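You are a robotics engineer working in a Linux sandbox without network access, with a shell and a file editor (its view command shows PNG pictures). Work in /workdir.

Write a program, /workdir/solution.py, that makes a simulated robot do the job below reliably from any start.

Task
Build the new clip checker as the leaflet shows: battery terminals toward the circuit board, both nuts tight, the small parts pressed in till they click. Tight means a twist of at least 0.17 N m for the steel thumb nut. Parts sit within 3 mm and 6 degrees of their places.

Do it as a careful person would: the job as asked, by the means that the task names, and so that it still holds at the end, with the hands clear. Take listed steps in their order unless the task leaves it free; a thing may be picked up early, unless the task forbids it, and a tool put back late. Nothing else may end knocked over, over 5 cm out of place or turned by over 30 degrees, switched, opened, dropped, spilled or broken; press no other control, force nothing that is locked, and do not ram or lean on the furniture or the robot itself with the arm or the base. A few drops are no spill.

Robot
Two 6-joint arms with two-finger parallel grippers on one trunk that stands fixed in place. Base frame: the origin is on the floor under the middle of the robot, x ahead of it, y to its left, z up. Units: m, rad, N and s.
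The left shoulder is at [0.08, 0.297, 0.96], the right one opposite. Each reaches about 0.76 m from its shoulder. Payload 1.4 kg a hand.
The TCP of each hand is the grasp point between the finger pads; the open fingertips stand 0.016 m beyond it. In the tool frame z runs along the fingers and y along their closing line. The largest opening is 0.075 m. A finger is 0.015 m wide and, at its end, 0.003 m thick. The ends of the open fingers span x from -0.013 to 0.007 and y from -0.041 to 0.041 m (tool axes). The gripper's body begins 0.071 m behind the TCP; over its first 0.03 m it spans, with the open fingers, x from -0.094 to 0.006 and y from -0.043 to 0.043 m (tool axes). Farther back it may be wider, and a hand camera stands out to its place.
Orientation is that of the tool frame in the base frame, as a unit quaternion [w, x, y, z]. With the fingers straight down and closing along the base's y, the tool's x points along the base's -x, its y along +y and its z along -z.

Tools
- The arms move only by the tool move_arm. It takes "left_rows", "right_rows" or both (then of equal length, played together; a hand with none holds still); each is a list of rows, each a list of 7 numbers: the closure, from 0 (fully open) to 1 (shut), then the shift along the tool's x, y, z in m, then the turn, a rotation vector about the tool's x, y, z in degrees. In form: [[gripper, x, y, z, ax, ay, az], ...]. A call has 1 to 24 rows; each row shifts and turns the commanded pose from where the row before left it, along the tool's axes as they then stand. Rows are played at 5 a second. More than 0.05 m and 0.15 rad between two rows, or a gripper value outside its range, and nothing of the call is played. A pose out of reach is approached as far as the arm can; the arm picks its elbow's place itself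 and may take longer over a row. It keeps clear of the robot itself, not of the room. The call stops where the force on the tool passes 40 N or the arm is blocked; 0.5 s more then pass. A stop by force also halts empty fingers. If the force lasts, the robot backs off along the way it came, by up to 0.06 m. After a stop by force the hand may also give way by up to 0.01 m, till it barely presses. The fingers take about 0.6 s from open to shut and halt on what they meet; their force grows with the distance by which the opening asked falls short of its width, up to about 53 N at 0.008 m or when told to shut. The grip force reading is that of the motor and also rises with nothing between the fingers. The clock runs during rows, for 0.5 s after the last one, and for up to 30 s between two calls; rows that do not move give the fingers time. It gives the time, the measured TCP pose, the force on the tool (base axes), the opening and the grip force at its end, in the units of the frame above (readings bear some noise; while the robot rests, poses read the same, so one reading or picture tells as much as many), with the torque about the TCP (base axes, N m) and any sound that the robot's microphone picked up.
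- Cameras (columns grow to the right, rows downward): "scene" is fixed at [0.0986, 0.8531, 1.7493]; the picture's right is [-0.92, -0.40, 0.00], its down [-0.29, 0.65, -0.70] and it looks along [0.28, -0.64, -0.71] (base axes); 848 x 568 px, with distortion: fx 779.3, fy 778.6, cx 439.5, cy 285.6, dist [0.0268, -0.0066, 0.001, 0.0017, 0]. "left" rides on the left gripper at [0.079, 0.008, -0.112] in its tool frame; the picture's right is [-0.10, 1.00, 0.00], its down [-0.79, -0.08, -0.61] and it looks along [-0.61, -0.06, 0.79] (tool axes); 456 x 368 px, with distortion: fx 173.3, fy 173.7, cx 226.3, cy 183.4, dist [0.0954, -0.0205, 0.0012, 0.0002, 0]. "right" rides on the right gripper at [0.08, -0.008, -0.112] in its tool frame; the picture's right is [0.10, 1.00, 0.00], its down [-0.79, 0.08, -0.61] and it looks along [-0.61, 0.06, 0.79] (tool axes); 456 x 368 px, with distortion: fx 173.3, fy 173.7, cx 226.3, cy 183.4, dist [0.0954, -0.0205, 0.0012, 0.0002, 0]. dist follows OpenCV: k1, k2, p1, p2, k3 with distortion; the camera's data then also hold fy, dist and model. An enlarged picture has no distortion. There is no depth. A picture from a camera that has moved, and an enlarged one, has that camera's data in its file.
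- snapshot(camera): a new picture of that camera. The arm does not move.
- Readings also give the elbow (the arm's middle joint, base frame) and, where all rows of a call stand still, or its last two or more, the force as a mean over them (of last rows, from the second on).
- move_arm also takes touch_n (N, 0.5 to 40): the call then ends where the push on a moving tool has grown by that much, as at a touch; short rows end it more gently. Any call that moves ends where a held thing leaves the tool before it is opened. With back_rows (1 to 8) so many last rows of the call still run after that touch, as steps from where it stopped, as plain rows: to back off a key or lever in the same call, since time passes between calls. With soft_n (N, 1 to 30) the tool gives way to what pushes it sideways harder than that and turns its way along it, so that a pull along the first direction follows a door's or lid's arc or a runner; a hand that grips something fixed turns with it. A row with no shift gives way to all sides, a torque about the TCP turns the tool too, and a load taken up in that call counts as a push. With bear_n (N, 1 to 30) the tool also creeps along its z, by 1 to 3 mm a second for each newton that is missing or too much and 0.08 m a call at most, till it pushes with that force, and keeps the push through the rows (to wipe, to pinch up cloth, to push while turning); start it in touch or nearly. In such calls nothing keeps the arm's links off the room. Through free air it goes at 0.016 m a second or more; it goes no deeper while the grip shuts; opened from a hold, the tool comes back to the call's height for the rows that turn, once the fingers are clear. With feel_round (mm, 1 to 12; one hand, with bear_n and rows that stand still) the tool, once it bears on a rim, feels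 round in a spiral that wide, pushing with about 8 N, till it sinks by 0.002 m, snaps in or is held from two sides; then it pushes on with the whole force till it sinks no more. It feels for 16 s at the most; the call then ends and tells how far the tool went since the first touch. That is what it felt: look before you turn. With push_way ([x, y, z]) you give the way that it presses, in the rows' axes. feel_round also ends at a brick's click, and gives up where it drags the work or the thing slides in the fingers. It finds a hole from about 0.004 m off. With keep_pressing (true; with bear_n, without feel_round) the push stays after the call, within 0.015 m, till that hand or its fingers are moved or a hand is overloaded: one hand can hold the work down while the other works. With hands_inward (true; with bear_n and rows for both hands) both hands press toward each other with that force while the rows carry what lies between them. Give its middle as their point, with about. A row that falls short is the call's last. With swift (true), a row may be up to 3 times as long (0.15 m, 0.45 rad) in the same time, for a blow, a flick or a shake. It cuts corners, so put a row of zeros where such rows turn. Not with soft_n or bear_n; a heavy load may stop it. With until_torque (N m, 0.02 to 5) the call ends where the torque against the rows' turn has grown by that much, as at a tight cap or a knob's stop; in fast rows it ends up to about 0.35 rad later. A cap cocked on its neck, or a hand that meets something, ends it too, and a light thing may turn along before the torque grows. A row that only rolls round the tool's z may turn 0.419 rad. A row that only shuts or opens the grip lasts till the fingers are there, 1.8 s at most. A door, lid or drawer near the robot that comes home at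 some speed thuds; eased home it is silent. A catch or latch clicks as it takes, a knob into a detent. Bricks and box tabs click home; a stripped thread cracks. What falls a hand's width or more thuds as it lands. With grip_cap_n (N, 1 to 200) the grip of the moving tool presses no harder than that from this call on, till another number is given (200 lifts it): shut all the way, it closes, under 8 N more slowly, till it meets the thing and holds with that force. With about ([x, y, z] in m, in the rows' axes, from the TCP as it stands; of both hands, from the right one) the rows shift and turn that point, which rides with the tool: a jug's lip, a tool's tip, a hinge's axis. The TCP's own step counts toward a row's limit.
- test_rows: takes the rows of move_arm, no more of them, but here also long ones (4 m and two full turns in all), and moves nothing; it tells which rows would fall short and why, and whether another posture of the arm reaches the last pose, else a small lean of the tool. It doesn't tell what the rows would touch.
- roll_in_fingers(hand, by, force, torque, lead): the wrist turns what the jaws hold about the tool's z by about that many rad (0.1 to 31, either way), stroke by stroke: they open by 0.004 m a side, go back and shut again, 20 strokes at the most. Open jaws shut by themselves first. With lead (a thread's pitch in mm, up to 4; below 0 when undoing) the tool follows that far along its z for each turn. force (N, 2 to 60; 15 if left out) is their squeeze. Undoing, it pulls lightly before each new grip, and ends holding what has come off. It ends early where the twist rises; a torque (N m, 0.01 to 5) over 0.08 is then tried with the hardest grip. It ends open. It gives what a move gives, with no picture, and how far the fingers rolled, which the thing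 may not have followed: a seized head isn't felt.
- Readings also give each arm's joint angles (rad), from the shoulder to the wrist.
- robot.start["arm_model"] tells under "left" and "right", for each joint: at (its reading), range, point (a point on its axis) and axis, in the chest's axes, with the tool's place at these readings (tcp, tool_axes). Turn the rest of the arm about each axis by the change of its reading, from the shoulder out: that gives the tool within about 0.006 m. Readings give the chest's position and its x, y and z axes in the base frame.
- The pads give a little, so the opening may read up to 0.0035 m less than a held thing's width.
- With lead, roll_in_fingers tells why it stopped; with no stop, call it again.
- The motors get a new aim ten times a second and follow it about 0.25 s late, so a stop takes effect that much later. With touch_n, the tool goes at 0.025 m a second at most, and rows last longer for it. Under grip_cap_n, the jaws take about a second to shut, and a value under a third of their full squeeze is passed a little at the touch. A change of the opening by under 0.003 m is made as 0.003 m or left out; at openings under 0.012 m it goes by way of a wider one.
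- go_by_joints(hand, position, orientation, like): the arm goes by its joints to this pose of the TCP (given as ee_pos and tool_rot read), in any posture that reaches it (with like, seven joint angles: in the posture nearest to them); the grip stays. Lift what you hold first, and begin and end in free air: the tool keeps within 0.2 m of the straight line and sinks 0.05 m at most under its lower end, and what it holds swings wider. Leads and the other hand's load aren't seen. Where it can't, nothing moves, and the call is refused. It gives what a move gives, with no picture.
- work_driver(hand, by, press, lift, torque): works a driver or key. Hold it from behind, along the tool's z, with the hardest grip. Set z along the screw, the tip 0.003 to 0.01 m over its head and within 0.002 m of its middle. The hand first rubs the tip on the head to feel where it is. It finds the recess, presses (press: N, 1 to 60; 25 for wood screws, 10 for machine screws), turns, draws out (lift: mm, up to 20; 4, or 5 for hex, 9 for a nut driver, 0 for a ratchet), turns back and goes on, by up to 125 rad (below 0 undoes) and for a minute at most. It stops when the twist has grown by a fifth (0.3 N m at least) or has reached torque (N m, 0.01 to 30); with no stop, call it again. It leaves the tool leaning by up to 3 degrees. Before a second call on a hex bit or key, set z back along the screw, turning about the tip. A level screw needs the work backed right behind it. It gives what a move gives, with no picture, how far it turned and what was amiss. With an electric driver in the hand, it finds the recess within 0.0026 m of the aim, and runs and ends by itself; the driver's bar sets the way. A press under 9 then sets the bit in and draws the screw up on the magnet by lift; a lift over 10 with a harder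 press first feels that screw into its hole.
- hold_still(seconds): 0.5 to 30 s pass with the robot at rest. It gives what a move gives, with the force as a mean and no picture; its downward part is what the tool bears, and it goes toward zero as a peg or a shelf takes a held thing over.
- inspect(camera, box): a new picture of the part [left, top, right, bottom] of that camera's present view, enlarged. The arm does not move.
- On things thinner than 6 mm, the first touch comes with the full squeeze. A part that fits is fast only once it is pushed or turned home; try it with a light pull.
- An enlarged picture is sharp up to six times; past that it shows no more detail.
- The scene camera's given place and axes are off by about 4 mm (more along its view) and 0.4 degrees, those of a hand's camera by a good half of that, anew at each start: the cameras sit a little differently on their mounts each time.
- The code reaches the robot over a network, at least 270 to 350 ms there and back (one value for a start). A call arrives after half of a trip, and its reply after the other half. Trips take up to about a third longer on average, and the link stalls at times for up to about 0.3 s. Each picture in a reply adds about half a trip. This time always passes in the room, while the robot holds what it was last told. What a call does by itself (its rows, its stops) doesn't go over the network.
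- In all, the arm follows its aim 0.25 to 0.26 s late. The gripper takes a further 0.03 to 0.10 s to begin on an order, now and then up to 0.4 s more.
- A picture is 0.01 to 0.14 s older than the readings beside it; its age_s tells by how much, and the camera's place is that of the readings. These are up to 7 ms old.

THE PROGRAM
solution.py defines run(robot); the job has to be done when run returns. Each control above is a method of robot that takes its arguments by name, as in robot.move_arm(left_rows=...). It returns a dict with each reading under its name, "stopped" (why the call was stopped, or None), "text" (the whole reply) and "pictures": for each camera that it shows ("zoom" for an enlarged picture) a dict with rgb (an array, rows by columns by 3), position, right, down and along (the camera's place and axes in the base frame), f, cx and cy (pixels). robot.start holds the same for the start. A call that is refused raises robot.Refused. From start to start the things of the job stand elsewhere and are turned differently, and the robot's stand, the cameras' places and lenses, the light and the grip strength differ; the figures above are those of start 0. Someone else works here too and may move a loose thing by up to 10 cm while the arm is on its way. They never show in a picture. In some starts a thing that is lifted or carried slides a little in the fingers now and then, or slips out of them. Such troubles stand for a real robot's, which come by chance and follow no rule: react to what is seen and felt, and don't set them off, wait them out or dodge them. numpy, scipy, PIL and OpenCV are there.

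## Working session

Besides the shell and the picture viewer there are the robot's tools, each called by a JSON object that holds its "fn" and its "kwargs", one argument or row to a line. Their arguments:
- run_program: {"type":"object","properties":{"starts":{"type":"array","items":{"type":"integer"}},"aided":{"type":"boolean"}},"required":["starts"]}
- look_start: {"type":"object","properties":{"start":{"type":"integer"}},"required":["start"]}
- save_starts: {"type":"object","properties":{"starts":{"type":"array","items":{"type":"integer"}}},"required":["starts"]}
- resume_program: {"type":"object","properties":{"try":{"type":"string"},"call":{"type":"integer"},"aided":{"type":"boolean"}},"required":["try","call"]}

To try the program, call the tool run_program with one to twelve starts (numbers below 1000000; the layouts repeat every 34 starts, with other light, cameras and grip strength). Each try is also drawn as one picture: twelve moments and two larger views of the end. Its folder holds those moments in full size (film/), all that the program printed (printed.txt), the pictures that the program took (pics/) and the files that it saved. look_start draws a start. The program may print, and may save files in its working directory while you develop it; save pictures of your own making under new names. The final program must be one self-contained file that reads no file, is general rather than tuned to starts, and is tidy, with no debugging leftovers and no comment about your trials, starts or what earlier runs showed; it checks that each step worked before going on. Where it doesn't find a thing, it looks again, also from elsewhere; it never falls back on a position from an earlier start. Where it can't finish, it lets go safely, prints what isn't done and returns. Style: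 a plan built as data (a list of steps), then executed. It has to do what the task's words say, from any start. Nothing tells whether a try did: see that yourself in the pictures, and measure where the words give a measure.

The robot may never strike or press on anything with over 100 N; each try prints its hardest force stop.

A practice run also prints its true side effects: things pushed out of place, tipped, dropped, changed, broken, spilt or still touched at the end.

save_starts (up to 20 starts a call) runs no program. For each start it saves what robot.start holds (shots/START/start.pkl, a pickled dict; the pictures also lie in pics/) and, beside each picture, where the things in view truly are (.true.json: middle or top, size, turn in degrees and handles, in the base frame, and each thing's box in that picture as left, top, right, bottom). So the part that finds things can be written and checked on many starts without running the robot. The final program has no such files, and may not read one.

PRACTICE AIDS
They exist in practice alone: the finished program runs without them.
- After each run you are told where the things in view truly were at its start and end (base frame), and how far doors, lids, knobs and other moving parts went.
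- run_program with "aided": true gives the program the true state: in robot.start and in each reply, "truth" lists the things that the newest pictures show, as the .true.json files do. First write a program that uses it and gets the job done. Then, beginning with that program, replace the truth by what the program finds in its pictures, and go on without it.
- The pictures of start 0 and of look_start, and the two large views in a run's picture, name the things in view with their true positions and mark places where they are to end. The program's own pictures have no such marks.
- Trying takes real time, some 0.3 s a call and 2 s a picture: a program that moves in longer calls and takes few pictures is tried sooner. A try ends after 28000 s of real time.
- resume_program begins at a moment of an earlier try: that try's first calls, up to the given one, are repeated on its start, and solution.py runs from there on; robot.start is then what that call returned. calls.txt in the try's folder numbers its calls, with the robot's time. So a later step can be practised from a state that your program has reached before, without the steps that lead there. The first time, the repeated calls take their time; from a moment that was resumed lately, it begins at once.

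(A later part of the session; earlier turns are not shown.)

```bash
cd /workdir/dev/src; cat d_arm.py e_bench.py
```

```text
# ---------------------------------------------------------------- The arms

LOW = np.array([-2.583, -1.535, 0.26, -1.535, 0.035, -2.059])
HIGH = np.array([3.019, 2.059, 3.054, 1.535, 3.106, 2.059])
UPPER_ARM, FOREARM, FOREARM_RISE = 0.264, np.hypot(0.245, 0.06), np.arctan2(0.06, 0.245)
WRIST_DROP, WRIST_TO_TCP = 0.074, np.array([0.044, 0.0, 0.1663])
DOWN = np.diag([-1.0, 1.0, -1.0])
STIFFNESS = np.array([80.0, 80, 80, 10, 10, 10])
DRAG = np.array([3, 6, 5, 4, 5, 4]) * 1e-3
WRIST_MOTORS = np.r_[grid([-35, 0, 45, 88], [-33, 0, 33], [-40, 25]), grid([-38, 38], [-40, 40], [50, 105])] * MM

# Deviations of an arm's faults: joint zeros, sag and play of the joints, its foot's place, and its hand's seat.
FAULTS = np.r_[[0.035] * 6, 1e-5, 0.02, 0.02, 0.12, 0.1, 1e-5, [0.001] * 6, [0.008] * 3, [0.002] * 3, [0.005] * 3]


def links(side, q):
    """The poses of the wrist (before its last two joints) and of the tool; side is 1 for the left arm, else -1."""
    heading = rot(2, -side * q[..., 0])
    upper, fore = q[..., 1], q[..., 1] + q[..., 2] - np.pi / 2 - FOREARM_RISE
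    pitch = q[..., 1] + q[..., 2] + q[..., 3] - np.pi
    out = 0.02 + UPPER_ARM * np.sin(upper) + FOREARM * np.cos(fore) - WRIST_DROP * np.sin(pitch)
    rise = UPPER_ARM * np.cos(upper) - FOREARM * np.sin(fore) - WRIST_DROP * np.cos(pitch)
    centre = heading[..., 0] * out[..., None] + UP * rise[..., None] + (0.06, 0.3 * side, 0.96)
    wrist = heading @ rot(1, pitch)
    tool = wrist @ rot(0, side * (q[..., 4] - np.pi / 2)) @ rot(2, side * q[..., 5]) @ DOWN
    return pose(wrist, centre), pose(tool, centre + tool @ WRIST_TO_TCP)


def forward(side, q):
    return links(side, q)[1]


def inverse(side, T):
    centre = T[..., :3, 3] - T[..., :3, :3] @ WRIST_TO_TCP - (0.06, 0.3 * side, 0.96)
    heading = np.arctan2(centre[..., 1], centre[..., 0])
    M = rot(2, -heading) @ T[..., :3, :3] @ DOWN
    pitch, roll = np.arctan2(M[..., 0, 2], M[..., 2, 2]), np.arctan2(M[..., 1, 0], M[..., 1, 1])
    lean = -np.arcsin(np.clip(M[..., 1, 2], -1, 1))
    out = np.hypot(centre[..., 0], centre[..., 1]) - 0.02 + WRIST_DROP * np.sin(pitch)
    rise = centre[..., 2] + WRIST_DROP * np.cos(pitch)
    bend = np.arccos(np.clip((out ** 2 + rise ** 2 - UPPER_ARM ** 2 - FOREARM ** 2) / (2 * UPPER_ARM * FOREARM), -1, 1))
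    shoulder = np.arctan2(out, rise) - np.arctan2(FOREARM * np.sin(bend), UPPER_ARM + FOREARM * np.cos(bend))
    elbow = bend + FOREARM_RISE
    return np.stack([-side * heading, shoulder, elbow, pitch + np.pi - shoulder - elbow, np.pi / 2 + side * lean,
                     side * roll], -1)


def leeway(q):
    """How far the joints are from their nearest limit."""
    return np.minimum(q - LOW, HIGH - q).min(-1)


def point_rates(side, q, point):
    """How fast a point of the tool moves with each joint: one row a joint."""
    places = forward(side, q[..., None, :] + 1e-5 * np.eye(7, 6, -1)) @ np.r_[point, 1]
    return (places[..., 1:, :3] - places[..., :1, :3]) / 1e-5


def eased(path):
    """A path from its first point on, sped up and slowed down so gently that the soft arm does not swing."""
    weights = np.convolve(np.ones(3) / 3, np.ones(4) / 4)
    padded = np.pad(path, ((4, 6), (0, 0)), 'edge')
    return np.transpose([np.convolve(column, weights, 'valid') for column in padded.T])


def camera_pose(shot):
    axes = Rotation.from_matrix(np.c_[shot['right'], shot['down'], shot['along']]).as_matrix()
    return pose(axes, shot['position'])


class Arm:
    """One arm with its camera. It turns readings into true poses, and true poses into rows."""

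    def __init__(self, robot, name):
        self.robot, self.name, self.side = robot, name, 1 if name == 'left' else -1
        self.read(robot.start)
        self.lens = robot.start['pictures'][name]
        self.eye = inv(forward(self.side, self.joints)) @ camera_pose(self.lens)
        self.faults = np.zeros(len(FAULTS))
        self.ordered, self.in_step = self.joints, False
        self.closure, self.squeeze = 0.0, 200
        self.heard, self.white = '', np.full(3, 128.0)

    def read(self, reply):
        """Takes the joints from a reply, and sharpens their rounded readings by the finer one of the tool's place."""
        q = np.delete(reply[self.name + '_joint angles'], 2)
        rates, miss = point_rates(self.side, q, (0, 0, 0)), reply[self.name + '_ee_pos'] - forward(self.side, q)[:3, 3]
        self.joints = q + rates @ np.linalg.solve(rates.T @ rates + 0.08 * np.eye(3), miss)
        self.opening = reply[self.name + '_gripper_width']
        self.force = np.array(reply.get(self.name + '_mean force', reply[self.name + '_force']))
        self.moment = np.array(reply[self.name + '_moment'])

    def bent(self, q, lag, faults):
        """What the true joint angles have beyond the readings q, while the motors pull ahead by lag."""
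        levers = point_rates(self.side, q, (-0.044, 0, -0.12))[..., 2]
        return faults[:6] - faults[6:12] * levers + faults[12:18] * np.tanh(lag / 0.002)

    def true_pose(self, q, lag=0.0, faults=None):
        faults = self.faults if faults is None else faults
        chain = forward(self.side, q + self.bent(q, lag, faults))
        return shift(*faults[18:21]) @ chain @ nudge(np.eye(4), faults[21:])

    def joints_for(self, T, rounds=2):
        """The readings at which the tool truly stands at T."""
        q = true = inverse(self.side, shift(*-self.faults[18:21]) @ T @ inv(nudge(np.eye(4), self.faults[21:])))
        for _ in range(rounds):
            q = true - self.bent(q, 0.0, self.faults)
        return q

    def rough_joints(self, T):
        return inverse(self.side, shift(*-self.faults[18:21]) @ T) - self.faults[:6]

    @property
    def pose(self):
        return self.true_pose(self.joints, self.ordered - self.joints)

    def jump(self, q):
        T = forward(self.side, q)
        x, y, z, w = Rotation.from_matrix(T[:3, :3]).as_quat().tolist()
        reply = self.robot.go_by_joints(hand=self.name, position=T[:3, 3].tolist(), orientation=[w, x, y, z],
                                        like=np.insert(q, 2, 0).tolist())
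        self.read(reply)
        self.ordered, self.in_step = (self.joints, False) if reply['stopped'] else (q, True)

    def play(self, path, closure=None, swift=False):
        """Orders the joints along a path, one row or more for each of its points."""
        self.closure = self.closure if closure is None else closure
        limit = 2.9 if swift else 0.95
        points = [self.ordered]
        for q in np.clip(path, LOW - 0.02, HIGH + 0.02):
            for count in itertools.count(1):
                between = np.linspace(points[-1], q, count + 1)
                tools = forward(self.side, between)
                steps = norm(offset(tools[:-1], tools[1:]).reshape(-1, 2, 3), axis=2)
                if (steps <= limit * np.array([0.05, 0.15])).all():
                    break
            points += list(between[1:])
        tools = forward(self.side, np.array(points))
        steps = inv(tools[:-1]) @ tools[1:]
        rows = np.c_[np.full(len(steps), self.closure), steps[:, :3, 3], turn_of(steps) / DEG]
        for first in range(0, len(rows), 24):
            reply = self.robot.move_arm(**{self.name + '_rows': rows[first:first + 24].tolist()},
                                        grip_cap_n=self.squeeze, swift=swift)
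            self.read(reply)
            self.heard += reply['text'].lower()
            self.ordered = points[min(first + 24, len(rows))]
            trace_call(self, reply)  # dev
            if reply['stopped']:
                self.ordered, self.in_step = self.joints, False
                raise Trouble(f'the {self.name} arm was stopped: {reply["stopped"]}')

    def sweep(self, way):
        """Follows a way of joint angles at an even pace, in eased stretches."""
        tools = forward(self.side, way)
        steps = np.c_[norm(offset(tools[:-1], tools[1:]).reshape(-1, 2, 3), axis=2), abs(np.diff(way[:, 1:3], axis=0))]
        effort = np.r_[0, np.cumsum((steps / (0.045, 0.135, 0.05, 0.07)).max(1))]
        stops = np.linspace(0, effort[-1], int(effort[-1]) + 2)
        path = np.transpose([np.interp(stops, effort, column) for column in way.T])
        for first in range(0, len(path) - 1, 18):
            self.play(eased(np.r_[[self.ordered], path[first + 1:first + 19]]))

    def open_to(self, opening):
        closure = float(np.clip(1 - opening / WIDEST, 0, 1))
        if abs(closure - self.closure) > 0.01:
            self.play([self.ordered] * 2, closure)

    def shut(self, squeeze):
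        self.squeeze = squeeze
        self.play([self.ordered] * 5, 1.0)

    def glide(self, T, pace=8 * MM):
        """Moves the tool to T along a straight line, by so much a row."""
        now = self.pose
        way = offset(now, T)
        count = int(max(norm(way[:3]) / pace, norm(way[3:]) / (8 * pace))) + 1
        path = self.joints_for(nudge(now, np.linspace(0, 1, count + 1)[:, None] * way))
        path += self.joints - path[0]
        lag = DRAG * np.clip(np.diff(path, axis=0) * count / 0.004, -1, 1)
        self.play(eased(np.r_[[self.ordered], path[1:] + lag]))

    def correct(self, T, onward):
        """Orders half of the way that the tool still lacks to T, and all of the way from there to onward."""
        here, there, after = self.joints_for(np.array([self.pose, T, onward]))
        self.play([self.ordered + (there - here) / 2 + after - there])

    def miss(self, T, point):
        """Where a point of the tool is, from where the pose T would put it."""
        return (self.pose - T)[:3] @ np.r_[point, 1]

    def settle(self, T, within, point=FINGERTIP * UP, tries=6):
        """Corrects what friction leaves over, till a point of the tool is where T puts it."""
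        for _ in range(tries):
            if norm(self.miss(T, point) * (1, 1, 0.5)) > within:
                self.correct(T, T)

    def lower(self, T, beyond, point):
        """Lowers the tool in small steps till it meets something, or is beyond T by so much. Gives its height over T."""
        height = self.miss(T, point)[2]
        for _ in range(40):
            self.correct(shift(z=height) @ T, shift(z=height - 1.5 * MM) @ T)
            before, height = height, self.miss(T, point)[2]
            lag = (forward(self.side, self.joints) - forward(self.side, self.ordered))[2] @ np.r_[point, 1]
            trace('    lower', self.miss(T, point) * 1e3, 'lag', lag * 1e3, 'F', self.force)  # dev
            if height < -beyond or (lag > 7 * MM and before - height < 0.7 * MM):
                break
        return height

    def bear(self, force, T, point):
        """Pushes straight down with a point of the tool, which stays in line with the pose T."""
        here, there = self.joints_for(np.array([self.pose, shift(z=self.miss(T, point)[2]) @ T]))
        order = self.joints + there - here - force * point_rates(self.side, self.joints, point)[:, 2] / STIFFNESS
        self.play(np.linspace(self.ordered, order, 4)[1:])

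    def picture(self, point, radius):
        """An enlarged picture of what lies within radius of a point."""
        local = move(inv(self.pose @ self.eye), point)
        ray = local[:2] / local[2]
        spread = 1 + ray @ ray * (self.lens['dist'][0] + ray @ ray * self.lens['dist'][1])
        size = np.array(self.lens['rgb'].shape[1::-1])
        half = size * np.clip(self.lens['f'] * radius * norm(local) / local[2] ** 2 / size[1], 1 / 12, 1 / 2)
        middle = np.clip((self.lens['cx'], self.lens['cy']) + self.lens['f'] * ray * spread, half, size - half)
        box = np.r_[middle - half, middle + half].round().astype(int).tolist()
        shot = self.robot.inspect(camera=self.name, box=box)['pictures']['zoom']
        picture = Picture(shot['rgb'], shot['f'], (shot['cx'], shot['cy']), self.pose @ self.eye, self.white)
        trace_picture(self, picture)  # dev
        return picture

    def find_fingers(self):
        """Corrects the camera's mount by where it sees the open fingers."""
        picture = self.picture(self.pose[:3, 3], 0.05)
        shape, spread = fingers(self.opening), deviation(2.5, 0.2)
        fit = polish(shape, refine(shape, self.pose, [picture], spread), [picture], spread, spread / 2, 6, self.pose)
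        trace_fit('fingers', shape, fit, [picture])  # dev
        if fit.share > 0.25:
            self.eye = inv(fit.pose) @ picture.camera

    def calibrate(self, sightings, case, anchored):
        """Fits the faults to sightings of the case (joints, lag, its pose in the camera). Gives the case's pose."""
        q, lag, seen = (np.array(column) for column in zip(*sightings))
        loose = deviation((50, 50, 0), (0, 0, 6)) * (not anchored)

        def misses(x):
            faults = x[6:] * FAULTS
            found = self.true_pose(q, lag, faults) @ self.eye @ seen
            miss = offset(found, nudge(case, x[:6] * loose)) / deviation(0.5, 0.15)
            return np.r_[(miss / (1 + (miss / 3) ** 2) ** 0.25).ravel(), x]

        x = least_squares(misses, np.r_[np.zeros(6), self.faults / FAULTS], max_nfev=40).x
        self.faults = x[6:] * FAULTS
        self.residual = misses(x)[:6 * len(q)].reshape(-1, 6) * deviation(0.5, 0.15)  # dev
        return nudge(case, x[:6] * loose)
# ---------------------------------------------------------------- The parts and the bench

HALF_TURN = [np.eye(3), rot(2, np.pi)]
SPINS = list(rot(2, np.arange(24) * 15 * DEG))
UPRIGHT, ON_END, ON_SIDE, UPSIDE_DOWN = np.eye(3), rot(1, np.pi / 2), rot(0, np.pi / 2), rot(1, np.pi)
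ANY_FACE = [UPRIGHT, ON_END, ON_SIDE, UPSIDE_DOWN]


@dataclass(eq=False)
class Kind:
    """A sort of part: its shape and tint, the turns that leave it as it was, and the faces it can rest on.

    The fingers take it by a box of the size grip about grip_at (mm), and stay above floor (mm) if it has one.
    """
    shape: Shape
    tint: tuple
    symmetry: list
    rests: list
    grip: tuple
    grip_at: tuple = (0, 0, 0)
    floor: float = None
    squeeze: float = 30

    @property
    def round(self):
        return len(self.symmetry) >= len(SPINS)

    def tint_miss(self, tint):
        """How far a tint is from this kind's, which glare may pale."""
        return norm(tint - np.linspace(0.45, 1.05, 13)[:, None] * self.tint, axis=1).min()

    @cached_property
    def look_alikes(self):
        """The turns about the part's middle that change how it lies, but hardly its outline."""
        size, middle = self.shape.high - self.shape.low, shift(*(self.shape.high + self.shape.low) / 2)
        turns = Rotation.create_group('O').as_matrix().round()
        turns = sorted((R for R in turns if abs(abs(R) @ size - size).max() < 3.5 * MM), key=lambda R: -np.trace(R))
        return middle @ pose(self.distinct(turns)) @ inv(middle)

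    def distinct(self, turns):
        """Those of the turns that the part's symmetry does not make the same as an earlier one."""
        found = {}
        for R in turns:
            alike = (R @ np.array(self.symmetry))[:, :, 2 * self.round:].round(3)
            found.setdefault(min(tuple(S.ravel()) for S in alike), R)
        return np.array(list(found.values()))

    def resembles(self, other):
        return self.tint == other.tint and abs(self.shape.radius - other.shape.radius) < 5 * MM

    def nearest(self, T, wanted):
        """Of the poses that look like T, the one that is turned least from wanted."""
        alike = T @ pose(self.symmetry)
        T = alike[np.argmax(np.sum(alike[:, :3, :3] * wanted[:3, :3], (1, 2)))]
        return nudge(pose(wanted[:3, :3], T[:3, 3]), np.r_[0, 0, 0, swing(wanted[:3, 2], T[:3, 2])]) if self.round else T

    @lru_cache(None)
    def orientations(self, step, tilts=()):
        """All distinct ways to lie on a face or tilted from it by one of the tilts, step degrees apart."""
        leans = [np.eye(3)] + [rot(axis, sign * tilt * DEG) for tilt in tilts
                               for axis, sign in ([(1, 1), (1, -1)] if self.round else grid([0, 1], [1, -1]))]
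        return self.distinct(rot(2, yaw * DEG) @ lean @ rest
                             for lean, rest, yaw in itertools.product(leans, self.rests, np.arange(0, 360, step)))

    def levelled(self, T, within):
        """The pose turned to lie flat on a face, if it is within so many degrees of that."""
        ups = np.array([rest[2] @ alike for rest in self.rests for alike in self.symmetry])
        up = ups[np.argmax(ups @ T[2, :3])]
        if self.round and abs(up[2]) < 0.5:
            up = unit(T[2, :3] * (1, 1, 0))
        turn = swing(T[:3, :3] @ up, UP)
        return nudge(T, np.r_[0, 0, 0, turn]) if norm(turn) < within * DEG else None

    def resting(self, R, place, level):
        """Poses with these orientations over a place, with their lowest point on a level."""
        return pose(R, np.r_[place[:2], level] - UP * (R[..., 2, :] @ self.shape.points.T).min(-1)[..., None])


def both_ways(symmetry):
    return symmetry + [R @ rot(0, np.pi) for R in symmetry]


GREY = (0.03, 0.0)
KINDS = {
    'panel': Kind(PANEL, GREY, [UPRIGHT], [UPRIGHT], (37.8, 35.7, 11), (-25, 18, 8.5), floor=4.5, squeeze=45),
    'circuit board': Kind(BOARD, (-0.5, -0.42), [UPRIGHT], [UPRIGHT], (14.8, 21.8, 16.6), (-13.6, 0, 9.9), floor=7),
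    'battery': Kind(BATTERY, GREY, both_ways([UPRIGHT]), [UPRIGHT, ON_SIDE], (46, 26, 17), (-1.5, 0, 0)),
    'ballast': Kind(BALLAST, GREY, both_ways(HALF_TURN), [UPRIGHT, ON_SIDE], (50, 30, 16), squeeze=45),
    'nest': Kind(NEST, (-0.29, 0.23), HALF_TURN, ANY_FACE, (30, 28, 22.6), squeeze=45),
    'nut': Kind(NUT, GREY, SPINS, [UPRIGHT, ON_END, UPSIDE_DOWN], (24.4, 24.4, 9), (0, 0, 2)),
    'rocker': Kind(ROCKER, GREY, HALF_TURN, ANY_FACE, (22, 15, 15), (0, 0, -1.5), squeeze=45),
    'relay': Kind(RELAY, (0.62, -0.88), HALF_TURN, ANY_FACE, (15, 19, 18), squeeze=45),
    'key top': Kind(KEY, (-0.46, 0.56), both_ways(SPINS), [UPRIGHT, ON_END], (18, 18, 15), squeeze=45),
    'buzzer': Kind(BUZZER, GREY, SPINS, [UPRIGHT, ON_END, UPSIDE_DOWN], (16, 16, 15), (0, 0, 0.5), squeeze=45),
    **{colour + ' lens': Kind(LENS, tint, SPINS, [UPRIGHT, ON_END, UPSIDE_DOWN], (14, 14, 13), (0, 0, -1.6), squeeze=45)
       for colour, tint in (('red', (1.2, -0.13)), ('green', (-0.96, -0.63)), ('orange', (0.37, -1.2)))},
}


@dataclass(eq=False)
class Part:
    name: str
    pose: np.ndarray = None

    @property
    def kind(self):
        return KINDS[self.name]


def slabs(sizes):
    """Boxes that stand on the table, each from its length, width, top, x and y."""
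    return Shape(*[boxed(length, width, [(0, -10), (0, top), (None, top)], x, y) for length, width, top, x, y in sizes])


# Heights of the table and of the mat that carries the case; what stands round the case, in its frame.
TABLE, MAT = 0.740, 0.7497
MAT_SIZE, MAT_MIDDLE = np.array([510, 310]), np.array([0, -45])
WORK_AREA = np.array([[-310, -250], [305, 188]]) * MM
CORNER_BLOCKS = slabs([(36, 13, 13, 75 * i, 66.5 * j) for i, j in grid([-1, 1], [-1, 1])]
                      + [(13, 36, 13, 86.5 * i, 55 * j) for i, j in grid([-1, 1], [-1, 1])])
MAT_SLAB = slabs([(*MAT_SIZE, 0, *MAT_MIDDLE)])
SURROUNDINGS = slabs([(220, 220, 30, -388, -48), (170, 190, 90, -390, -48), (220, 210, 32, 386, -55)]
                     + [(620, 300, 25 * k, 40, 325 + 10 * k) for k in range(1, 14)])
SHELF_FRONT, SHELF_TOP, TALLEST_PART = 0.166, 0.862, 0.021


class Relief:
    """The height of everything on the bench, a cell to a millimetre.

    Its layers are exact, grown a little (near), grown more (wide), and high enough for a part anywhere (safe).
    """
    CORNER, CELLS = np.array([-0.2, -0.8]), np.array([1300, 1600])

    def __init__(self, things, surroundings=(), clearing=None):
        """clearing is a point round which the surroundings are known to leave the table bare."""
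        self.exact = np.full(self.CELLS, TABLE, np.float32)
        self.draw(surroundings)
        if clearing is not None:
            cv2.circle(self.exact, self.cells(clearing)[::-1].tolist(), 32, TABLE, -1)
        self.draw(things)
        self.exact[:int((SHELF_FRONT - self.CORNER[0]) / MM)] = SHELF_TOP
        for shoulder in self.cells(np.array([(0.06, 0.3), (0.06, -0.3)])):
            cv2.circle(self.exact, shoulder[::-1].tolist(), 65, 1.0, -1)
        self.near, self.wide = (cv2.dilate(self.exact, cv2.getStructuringElement(cv2.MORPH_ELLIPSE, (n, n)))
                                for n in (5, 13))
        self.safe = np.maximum(self.wide, MAT + TALLEST_PART)

    def draw(self, things):
        tops = [quad for shape, T in things for quad in move(T, shape.quads)[shape.normals @ T[2, :3] > 0.05]]
        for quad in sorted(tops, key=lambda quad: quad[:, 2].max()):
            cv2.fillConvexPoly(self.exact, self.cells(quad)[:, ::-1].astype(np.int32), float(quad[:, 2].max()))

    def cells(self, points):
        return np.clip(((points[..., :2] - self.CORNER) / MM + 0.5).astype(int), 0, self.CELLS - 1)

    def height(self, layer, points):
        cells = self.cells(points)
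        return layer[cells[..., 0], cells[..., 1]]

    def gap(self, layer, T, points):
        """How far points, carried by each pose, stay above a layer."""
        points = move(T, points)
        return (points[..., 2] - self.height(layer, points)).min(-1)

    def room(self, arm, tools, opening, layer):
        """The gap under the fingers' ends, by the given layer, and under the rest of the hand, for each pose."""
        ends, rest = hand_points(round(opening / MM))
        wrists = links(arm.side, inverse(arm.side, tools))[0]
        return self.gap(layer, tools, ends), np.minimum(self.gap(self.wide, tools, rest),
                                                        self.gap(self.wide, wrists, WRIST_MOTORS))


class Bench:
    """What is known of the things on the table: the loose parts, and the case with all that is built into it."""

    def __init__(self, parts):
        self.parts, self.case = parts, None
        self.assembly, self.seats = CASE, {'case': np.eye(4)}

    def build_in(self, part, seat):
        """Notes that a part now sits at this pose in the case's frame."""
        self.parts.remove(part)
        self.seats[part.name] = seat
        self.assembly = Shape(*self.assembly.lofts, *[move(seat, rings) for rings in part.kind.shape.lofts])

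    def things(self, without=None):
        loose = [(part.kind.shape, part.pose) for part in self.parts if part.pose is not None and part is not without]
        return [(self.assembly, self.case)] + loose

    def relief(self, without=None):
        clearing = None if without is None or without.pose is None else without.pose[:3, 3]
        return Relief(self.things(without) + [(CORNER_BLOCKS, self.case), (MAT_SLAB, self.case)],
                      [(SURROUNDINGS, self.case)], clearing)

    def mat_depth(self, point):
        """How far a point lies inside the mat's rim; below zero outside it."""
        return (MAT_SIZE * MM / 2 - abs(move(inv(self.case), point)[..., :2] - MAT_MIDDLE * MM)).min(-1)
```

```bash
cd /workdir/dev/src; cat f_moving.py g_finding.py
```

```text
# ---------------------------------------------------------------- Moving about and taking pictures

def leaning(heading, pitch, sideways=0.0):
    """The tool's axes with its back toward heading and its fingers leaning that way by pitch (degrees)."""
    return rot(2, heading * DEG) @ rot(1, -pitch * DEG) @ rot(0, sideways * DEG) @ DOWN


VIEW_GRID = grid(np.arange(0, 360, 15), np.arange(-40, 46, 12), [-24, -12, 0, 12, 24])
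VIEW_AXES = leaning(*VIEW_GRID.T)


class Mover:
    """Moves one arm at a time over the bench, while the other one waits at the side."""

    def __init__(self, robot, bench):
        self.robot, self.bench = robot, bench
        self.arms = [Arm(robot, name) for name in ('left', 'right')]
        self.active = None

    @staticmethod
    def waiting_joints(arm):
        return inverse(arm.side, pose(leaning(50 * arm.side, 0), (0.22, 0.55 * arm.side, 1.0)))

    def activate(self, arm):
        """Makes this arm, or none, the only one over the bench."""
        if self.active not in (None, arm):
            self.travel(self.active, self.waiting_joints(self.active))
        self.active = arm

    def travel(self, arm, goal, load=None, margin=12 * MM):
        """Goes to the joint angles goal, over whatever is in the way. load is a part and its pose in the tool."""
        self.activate(arm)
        relief = self.bench.relief(load and load[0])
        if not arm.in_step:
            arm.glide(shift(z=0.03) @ arm.pose)
            arm.jump(arm.joints)

        def room(tools):
            gaps = [*relief.room(arm, tools, max(arm.opening, 0), relief.safe)]
            return np.min(gaps + ([relief.gap(relief.safe, tools @ load[1], load[0].kind.shape.bulk)] if load else []), 0)

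        along = np.linspace(0, 1, int(abs(goal - arm.joints) @ (0.5, 0.4, 0.4, 0.25, 0.2, 0.12) / (7 * MM)) + 3)
        line = arm.joints + along[:, None] * (goal - arm.joints)
        tools = arm.true_pose(line)
        lack, way = margin - room(tools), line
        for extra in np.arange(0, 0.1, 0.015) if lack.max() > 0 else ():
            first = max(lack[0], 0) + np.arange(0, 0.25, 0.005)
            last = np.maximum(((lack[1:] - first[:, None] * (1 - along[1:])) / along[1:]).max(1), 0)
            k = np.argmin(first + last)
            lift = first[k] + (last[k] - first[k]) * along + extra
            way = np.clip(arm.joints_for(shift(z=lift) @ tools), LOW + 0.01, HIGH - 0.01)
            if room(arm.true_pose(way)).min() > 0.6 * margin:
                break
        else:
            if lack.max() > 0:
                raise Trouble(f'no free way for the {arm.name} arm')
        for stretch in (np.array([line[0], way[0]]), way, np.array([way[-1], goal])):
            if np.ptp(stretch, axis=0).max() > 0.003:
                arm.sweep(stretch)

    def viewpoints(self, arm, relief, point, distance, toward, aims):
        """Joint angles that show a point from a direction near toward, and their costs; the best come first."""
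        rays = np.c_[-np.sin(np.array(aims) * DEG), np.zeros(len(aims)), np.cos(np.array(aims) * DEG)]
        axes = np.repeat(VIEW_AXES, len(aims), 0)
        back = -np.einsum('nij,nj->ni', axes, np.tile(rays, (len(VIEW_AXES), 1)))
        tools = pose(axes, point + distance * back - axes @ arm.eye[:3, 3])
        q = arm.rough_joints(tools)
        cost = (np.arccos(np.clip(back @ toward, -1, 1)) / (12 * DEG)) ** 2 + 0.5 * abs(q - arm.joints).sum(1)
        cost += 2 * (1 + axes[:, 2, 2]) + 4 * np.maximum(0.8 - q[:, 2], 0)
        order = np.nonzero(leeway(q) > 0.06)[0]
        order = order[np.argsort(cost[order])][:400]
        sight = point + np.arange(0.015, distance, 0.004)[:, None] * back[order, None]
        free = (sight[..., 2] - relief.height(relief.wide, sight)).min(1) > 0
        order = order[free & (np.min(relief.room(arm, tools[order], WIDEST, relief.safe), 0) > 13 * MM)]
        return arm.joints_for(tools[order]), cost[order]

    def view(self, point, radius, distance, toward=UP, arms=None, part=None, aims=(6, 13, 20)):
        """Takes a picture of a point, from the best place that an arm can reach."""
        relief, options = self.bench.relief(part), []
        for arm, farther in itertools.product(arms or self.arms, (0, 0.04, 0.1)):
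            q, cost = self.viewpoints(arm, relief, point, distance + farther, toward, aims)
            if len(q):
                options.append((cost[0] + 50 * farther + (arm is not self.active) - 8 * point[1] * arm.side, arm, q[0]))
        if not options:
            raise Trouble('no arm can look there')
        _, arm, q = min(options, key=lambda option: option[0])
        self.travel(arm, q)
        arm.open_to(WIDEST)
        return self.picture(arm, point, radius, self.bench.things(part))

    @staticmethod
    def picture(arm, point, radius, screens):
        """A picture that knows what the fingers and the screens, each a shape and its pose, hide in it."""
        picture = arm.picture(point, radius)
        near = [(shape, T) for shape, T in screens if norm(T[:3, 3] - point) < 0.06 + shape.radius + radius]
        picture.hide_behind(near + [(fingers(arm.opening), arm.pose)])
        return picture
# ---------------------------------------------------------------- Finding the case and the parts

class Finder(Mover):
    """Finds out where the case and the parts truly are."""

    def find_case(self, arm):
        """Looks over the table from above till the case shows."""
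        for place in [(0.46, 0.05), (0.46, -0.08), (0.46, 0.2), (0.58, 0.05), (0.35, 0.05)]:
            heading = np.arctan2(place[1] - 0.3 * arm.side, place[0]) / DEG
            axes = leaning(heading, 22)
            eye = np.r_[place, MAT] + 0.38 * (leaning(heading, 32) @ -UP)
            arm.jump(np.clip(arm.joints_for(pose(axes, eye - axes @ arm.eye[:3, 3])), LOW + 0.05, HIGH - 0.05))
            self.active = arm
            picture = arm.picture(np.r_[place, MAT], 0.17)
            guesses = [pose(rot(2, yaw * DEG), (place[0] + x, place[1] + y, MAT))
                       for x, y, yaw in grid([-0.08, 0, 0.08], [-0.08, 0, 0.08], np.arange(0, 360, 6))]
            spread = deviation(15, 5)
            fit = locate(CASE, guesses, [picture], 0.05, spread, 12)
            fit = polish(CASE, fit, [picture], spread, deviation(2, 2), 10)
            trace_fit('case', CASE, fit, [picture])  # dev
            if fit.share > 0.36 and fit.length > 900:
                heading = fit.pose[:3, 0]
                return pose(rot(2, np.arctan2(heading[1], heading[0])), np.r_[fit.pose[:2, 3], MAT])
        raise Trouble('the case is nowhere to be seen')

    def calibration_postures(self, arm, count):
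        """Postures that show the case and differ as much as they can, in the order of a short tour."""
        relief, middle = self.bench.relief(), self.bench.case[:3, 3] + 0.02 * UP
        towards = [unit(np.r_[x, y, 2.2]) for x, y in grid([-1, 0, 1], [-1, 0, 1])]
        q = np.concatenate([self.viewpoints(arm, relief, middle, distance, toward, (10, 17))[0]
                            for distance in (0.23, 0.3) for toward in towards])
        tools = arm.true_pose(q)
        q = q[(np.min(relief.room(arm, tools, WIDEST, relief.wide), 0) > 0.04) & (tools[:, 2, 3] > MAT + 0.085)
              & ((tools @ arm.eye)[:, 2, 3] > MAT + 0.18)]
        chosen = [arm.joints]
        for _ in range(count):
            chosen.append(q[np.argmax(norm((q[:, None] - chosen) * (2, 1, 1, 1, 2, 0.7), axis=2).min(1))])
        tour = [chosen.pop(0)]
        while chosen:
            tour.append(chosen.pop(np.argmin(abs(np.array(chosen) - tour[-1]).max(1))))
        return tour[1:]

    def calibrate(self, arm, anchored):
        """Learns how an arm's readings are off, from pictures of the case in many postures."""
        bench, shots, sightings = self.bench, [], []
        for q in self.calibration_postures(arm, 11):
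            self.travel(arm, q)
            if not shots:
                arm.find_fingers()
            picture = arm.picture(bench.case[:3, 3] + 0.02 * UP, 0.13 if len(sightings) < 2 else 0.105)
            picture.hide_behind([(fingers(arm.opening), arm.pose)])
            shots.append((picture, arm.joints, arm.ordered - arm.joints, arm.opening))
            turns = [-4, -2, 0, 2, 4] if len(sightings) < 2 else [-1.5, 0, 1.5]
            guesses = [nudge(bench.case, np.r_[0, 0, 0, turn * DEG]) for turn in grid(turns, turns, turns)]
            spread = deviation(15, 5)
            fit = locate(CASE, guesses, [picture], 0.05, spread, 4)
            fit = polish(CASE, fit, [picture], spread, deviation(1, 1.5), 8)
            if fit.share > 0.35:
                sightings.append((*shots[-1][1:3], picture.view @ fit.pose))
                bench.case = arm.calibrate(sightings, bench.case, anchored)
        for _ in range(2):
            sightings, tones = [], []
            for picture, q, lag, opening in shots:
                tool = arm.true_pose(q, lag)
                picture.stand(tool @ arm.eye)
                picture.hide_behind([(fingers(opening), tool)])
                fit = refine(CASE, bench.case, [picture], deviation(5, 2), reaches=(5, 3, 3))
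                fit = polish(CASE, fit, [picture], deviation(5, 2), deviation(0.7, 0.5), 2)
                if fit.share > 0.35:
                    sightings.append((q, lag, picture.view @ fit.pose))
                    tones.append(picture.colour(move(fit.pose, 0.8 * CASE.points), 70))
            if len(sightings) < 7:
                raise Trouble(f'the {arm.name} camera does not show the case well')
            bench.case = arm.calibrate(sightings, bench.case, anchored)
        arm.white = np.median(tones, 0)
        trace('calibrated', arm.name, len(sightings), 'rms', arm.residual.std(0) * 1e3, 'faults', arm.faults * 1e3, 'case', bench.case[:3, 3] * 1e3, 'worst', abs(arm.residual[:, :3]).max(1) * 1e3)  # dev

    def get_bearings(self):
        for arm in self.arms:
            arm.jump(self.waiting_joints(arm))
            arm.open_to(WIDEST)
        self.bench.case = self.find_case(self.arms[0])
        for arm in self.arms:
            self.calibrate(arm, anchored=arm is not self.arms[0])

    def survey_places(self):
        (u0, v0), (u1, v1) = WORK_AREA
        us, vs = np.linspace(u0, u1, 11)[1::2], np.linspace(v0, v1, 9)[1::2]
        return move(self.bench.case, np.array([(u, v, 0.005) for k, u in enumerate(us) for v in vs[::(-1) ** k]]))

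    def guesses(self, kind, spot, step, tilts):
        """Poses in which a part may lie at a spot: flat, or also tilted where the mat's rim is near."""
        depth = self.bench.mat_depth(spot) / (kind.shape.radius + 4 * MM)
        level = TABLE + (MAT - TABLE) * np.clip(0.6 + depth, 0, 1)
        return kind.resting(kind.orientations(step, tilts if abs(depth) < 1 else ()), spot, level)

    def open_spots(self, tiles, known):
        """Spots of the work area that none of the known things explains; those in a tile's middle come first."""
        relief = Relief(known)
        spots = [(norm(tile.project(spot) / tile.size - 0.5), spot) for tile in tiles for spot in tile.spots
                 if tile.shows(spot, 3 * MM) and relief.height(relief.wide, spot) < MAT]
        spots = np.array([spot for _, spot in sorted(spots, key=lambda pair: pair[0])]).reshape(-1, 3)
        places = move(inv(self.bench.case), spots)[:, :2]
        return spots[((places > WORK_AREA[0]) & (places < WORK_AREA[1])).all(1)]

    def matches(self, name, spots, tiles):
        """Rough fits of a kind of part near those of the spots that have its colour."""
        kind, done = KINDS[name], []
        radius = kind.shape.radius
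        around = np.c_[grid([-1, 0, 1], [-1, 0, 1]), np.zeros(9)]
        for spot in spots:
            if any(norm(spot - other) < np.clip(0.6 * radius, 8 * MM, 25 * MM) for other in done):
                continue
            pictures = sorted((tile for tile in tiles if tile.shows(spot, 3 * MM)),
                              key=lambda tile: abs(tile.project(spot) / tile.size - 0.5).max())[:2]
            if min(kind.tint_miss(pictures[0].tint(spot + 5 * MM * aside + 2 * MM * around)) for aside in around) > 0.16:
                continue
            done.append(spot)
            guesses = self.guesses(kind, spot, 5 if radius > 0.06 else 10 if radius > 0.025 else 15, (30,) * kind.round)
            spread, reach = deviation((5, 5, 3), 10 if radius < 0.06 else 4), 0.25 * radius + min(0.8 * radius, 25 * MM)
            fit = locate(kind.shape, guesses, pictures, reach, spread, 3, slack=2 * MM)
            miss = min(kind.tint_miss(picture.tint(move(fit.pose, 0.7 * kind.shape.points))) for picture in pictures)
            trace_match(name, fit, miss, pictures)  # dev
            if fit.share > 0.33 and miss < 0.14:
                yield name, fit

    def leads(self, parts, tiles, duds):
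        """The likeliest place for each of the parts, as names and poses; large parts are looked for first."""
        known, leads = self.bench.things() + [(CORNER_BLOCKS, self.bench.case)], []
        for least, most in ((0.06, 1), (0.04, 0.06), (0.02, 0.04), (0, 0.02)):
            names = [part.name for part in parts if least < part.kind.shape.radius <= most]
            spots = self.open_spots(tiles, known) if names else []
            found = [match for name in dict.fromkeys(names) for match in self.matches(name, spots, tiles)]
            for name, fit in sorted(found, key=lambda match: -match[1].worth * match[1].share):
                others = [(shape, T) for shape, T in known if shape is not CORNER_BLOCKS]
                others += [(shape, T) for shape, T in duds if shape is KINDS[name].shape]
                if name in names and all(norm((fit.pose - T)[:2, 3]) > shape.high[:2].min() + 5 * MM for shape, T in others):
                    names.remove(name)
                    leads.append((name, fit.pose))
                    known.append((KINDS[name].shape, fit.pose))
                    trace('lead', name, f'{fit.share:.2f}', fit.pose[:3, 3] * 1e3)  # dev
        return leads

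    def close_view(self, kind, T, pictures):
        """Adds a close picture of a part, from above or from another side than the earlier ones."""
        point, radius, toward = T[:3, 3], kind.shape.radius, UP
        if pictures:
            heading = np.arctan2(point[1] - 0.3 * self.active.side, point[0])
            sides = rot(2, heading + np.array([-2.2, 2.2, -1.2, 1.2, np.pi])) @ unit(np.array([0.7, 0, 1]))
            taken = unit(np.array([picture.camera[:3, 3] for picture in pictures]) - point)
            toward = sides[np.argmin((sides @ taken.T).max(1))]
        pictures.append(self.view(point, radius + 16 * MM, 0.17 + 0.4 * radius, toward))

    def close_fits(self, kind, spot, pictures):
        """Fits of the different ways in which a part may lie in close pictures, best first."""
        shape = kind.shape
        tilts = (18, 36, 54) if kind.round else (18, 36) if shape.radius < 0.03 else (18,) * (shape.radius < 0.04)
        options = dict(spread=deviation((5, 5, 3), 10 if shape.radius < 0.06 else 4), slack=1.5 * MM)
        fit = locate(shape, self.guesses(kind, spot, 4 if shape.radius > 0.04 else 10, tilts), pictures, 12 * MM,
                     keep=12, **options)
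        fits = []
        for flip in kind.look_alikes[:1 if shape.radius > 0.04 else None]:
            start = refine(shape, fit.pose @ flip, pictures, slips=fit.slips, **options)
            fits.append(polish(shape, start, pictures, jolt=deviation(0.5, 0.05 / shape.radius), tries=5, **options))
        if shape is BATTERY:
            return [max(fits, key=lambda fit: sum(picture.colour(move(fit.pose, GOLD_BAND), 90) @ (1, 0, -1)
                                                  for picture in pictures))]
        return sorted(fits, key=lambda fit: -fit.worth)

    def set_down(self, kind, fit, pictures):
        """The pose of a fit, made to rest on the mat or table, and to lie flat there if it nearly does."""
        depth = self.bench.mat_depth(fit.pose[:3, 3])
        astride = abs(depth) < kind.shape.radius + 3 * MM
        T = kind.levelled(fit.pose, (3 if astride else 8) * min(1, 0.03 / kind.shape.radius))
        if T is None:
            return kind.resting(fit.pose[:3, :3], fit.pose[:3, 3], TABLE if astride or depth < 0 else MAT)
        T = refine(kind.shape, T, pictures, deviation(3, (0.01, 0.01, 4)), slack=1.5 * MM, slips=fit.slips).pose
        return kind.resting(T[:3, :3], T[:3, 3], MAT if depth > -4 * MM else TABLE)

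    def examine(self, parts, name, T):
        """Looks closely at a lead. Gives the one of the parts that lies there, with its pose set, or None."""
        pictures = []
        for _ in range(2):
            self.close_view(KINDS[name], T, pictures)
        rivals = {part.name: part for part in parts if part.kind.resembles(KINDS[name])}
        fits = {part: self.close_fits(part.kind, T[:3, 3], pictures) for part in rivals.values()}
        part = max(fits, key=lambda part: fits[part][0].share * fits[part][0].worth)
        ways = fits[part]
        while len(pictures) < 4 and (0.33 < ways[0].share < 0.47 or ways[1:] and ways[1].worth > 0.88 * ways[0].worth):
            self.close_view(part.kind, ways[0].pose, pictures)
            ways = self.close_fits(part.kind, ways[0].pose[:3, 3], pictures)
        trace_fit(part.name, part.kind.shape, ways[0], pictures, 'lead', name, 'ways', np.array([w.worth / ways[0].worth for w in ways[1:4]]), 'rivals', {p.name: round(float(f[0].share), 2) for p, f in fits.items() if p is not part})  # dev
        if ways[0].share > 0.38:
            part.pose = self.set_down(part.kind, ways[0], pictures)
            return part

    def search(self, parts, places):
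        """Looks over these places for the parts. Gives those that are still missing."""
        missing, duds, tiles = list(parts), [], []
        for part in parts:
            part.pose = None
        for place in places:
            with suppress(Trouble):
                tiles.append(self.view(place, 0.083, 0.26))
        for _ in range(3):
            leads = self.leads(missing, tiles, duds)
            for name, T in sorted(leads, key=lambda lead: -lead[1][1, 3] * self.active.side):
                duds.append((KINDS[name].shape, T))
                if any(part.kind.resembles(KINDS[name]) for part in missing):
                    with suppress(Trouble):
                        found = self.examine(missing, name, T)
                        missing = [part for part in missing if part is not found]
        return missing
```

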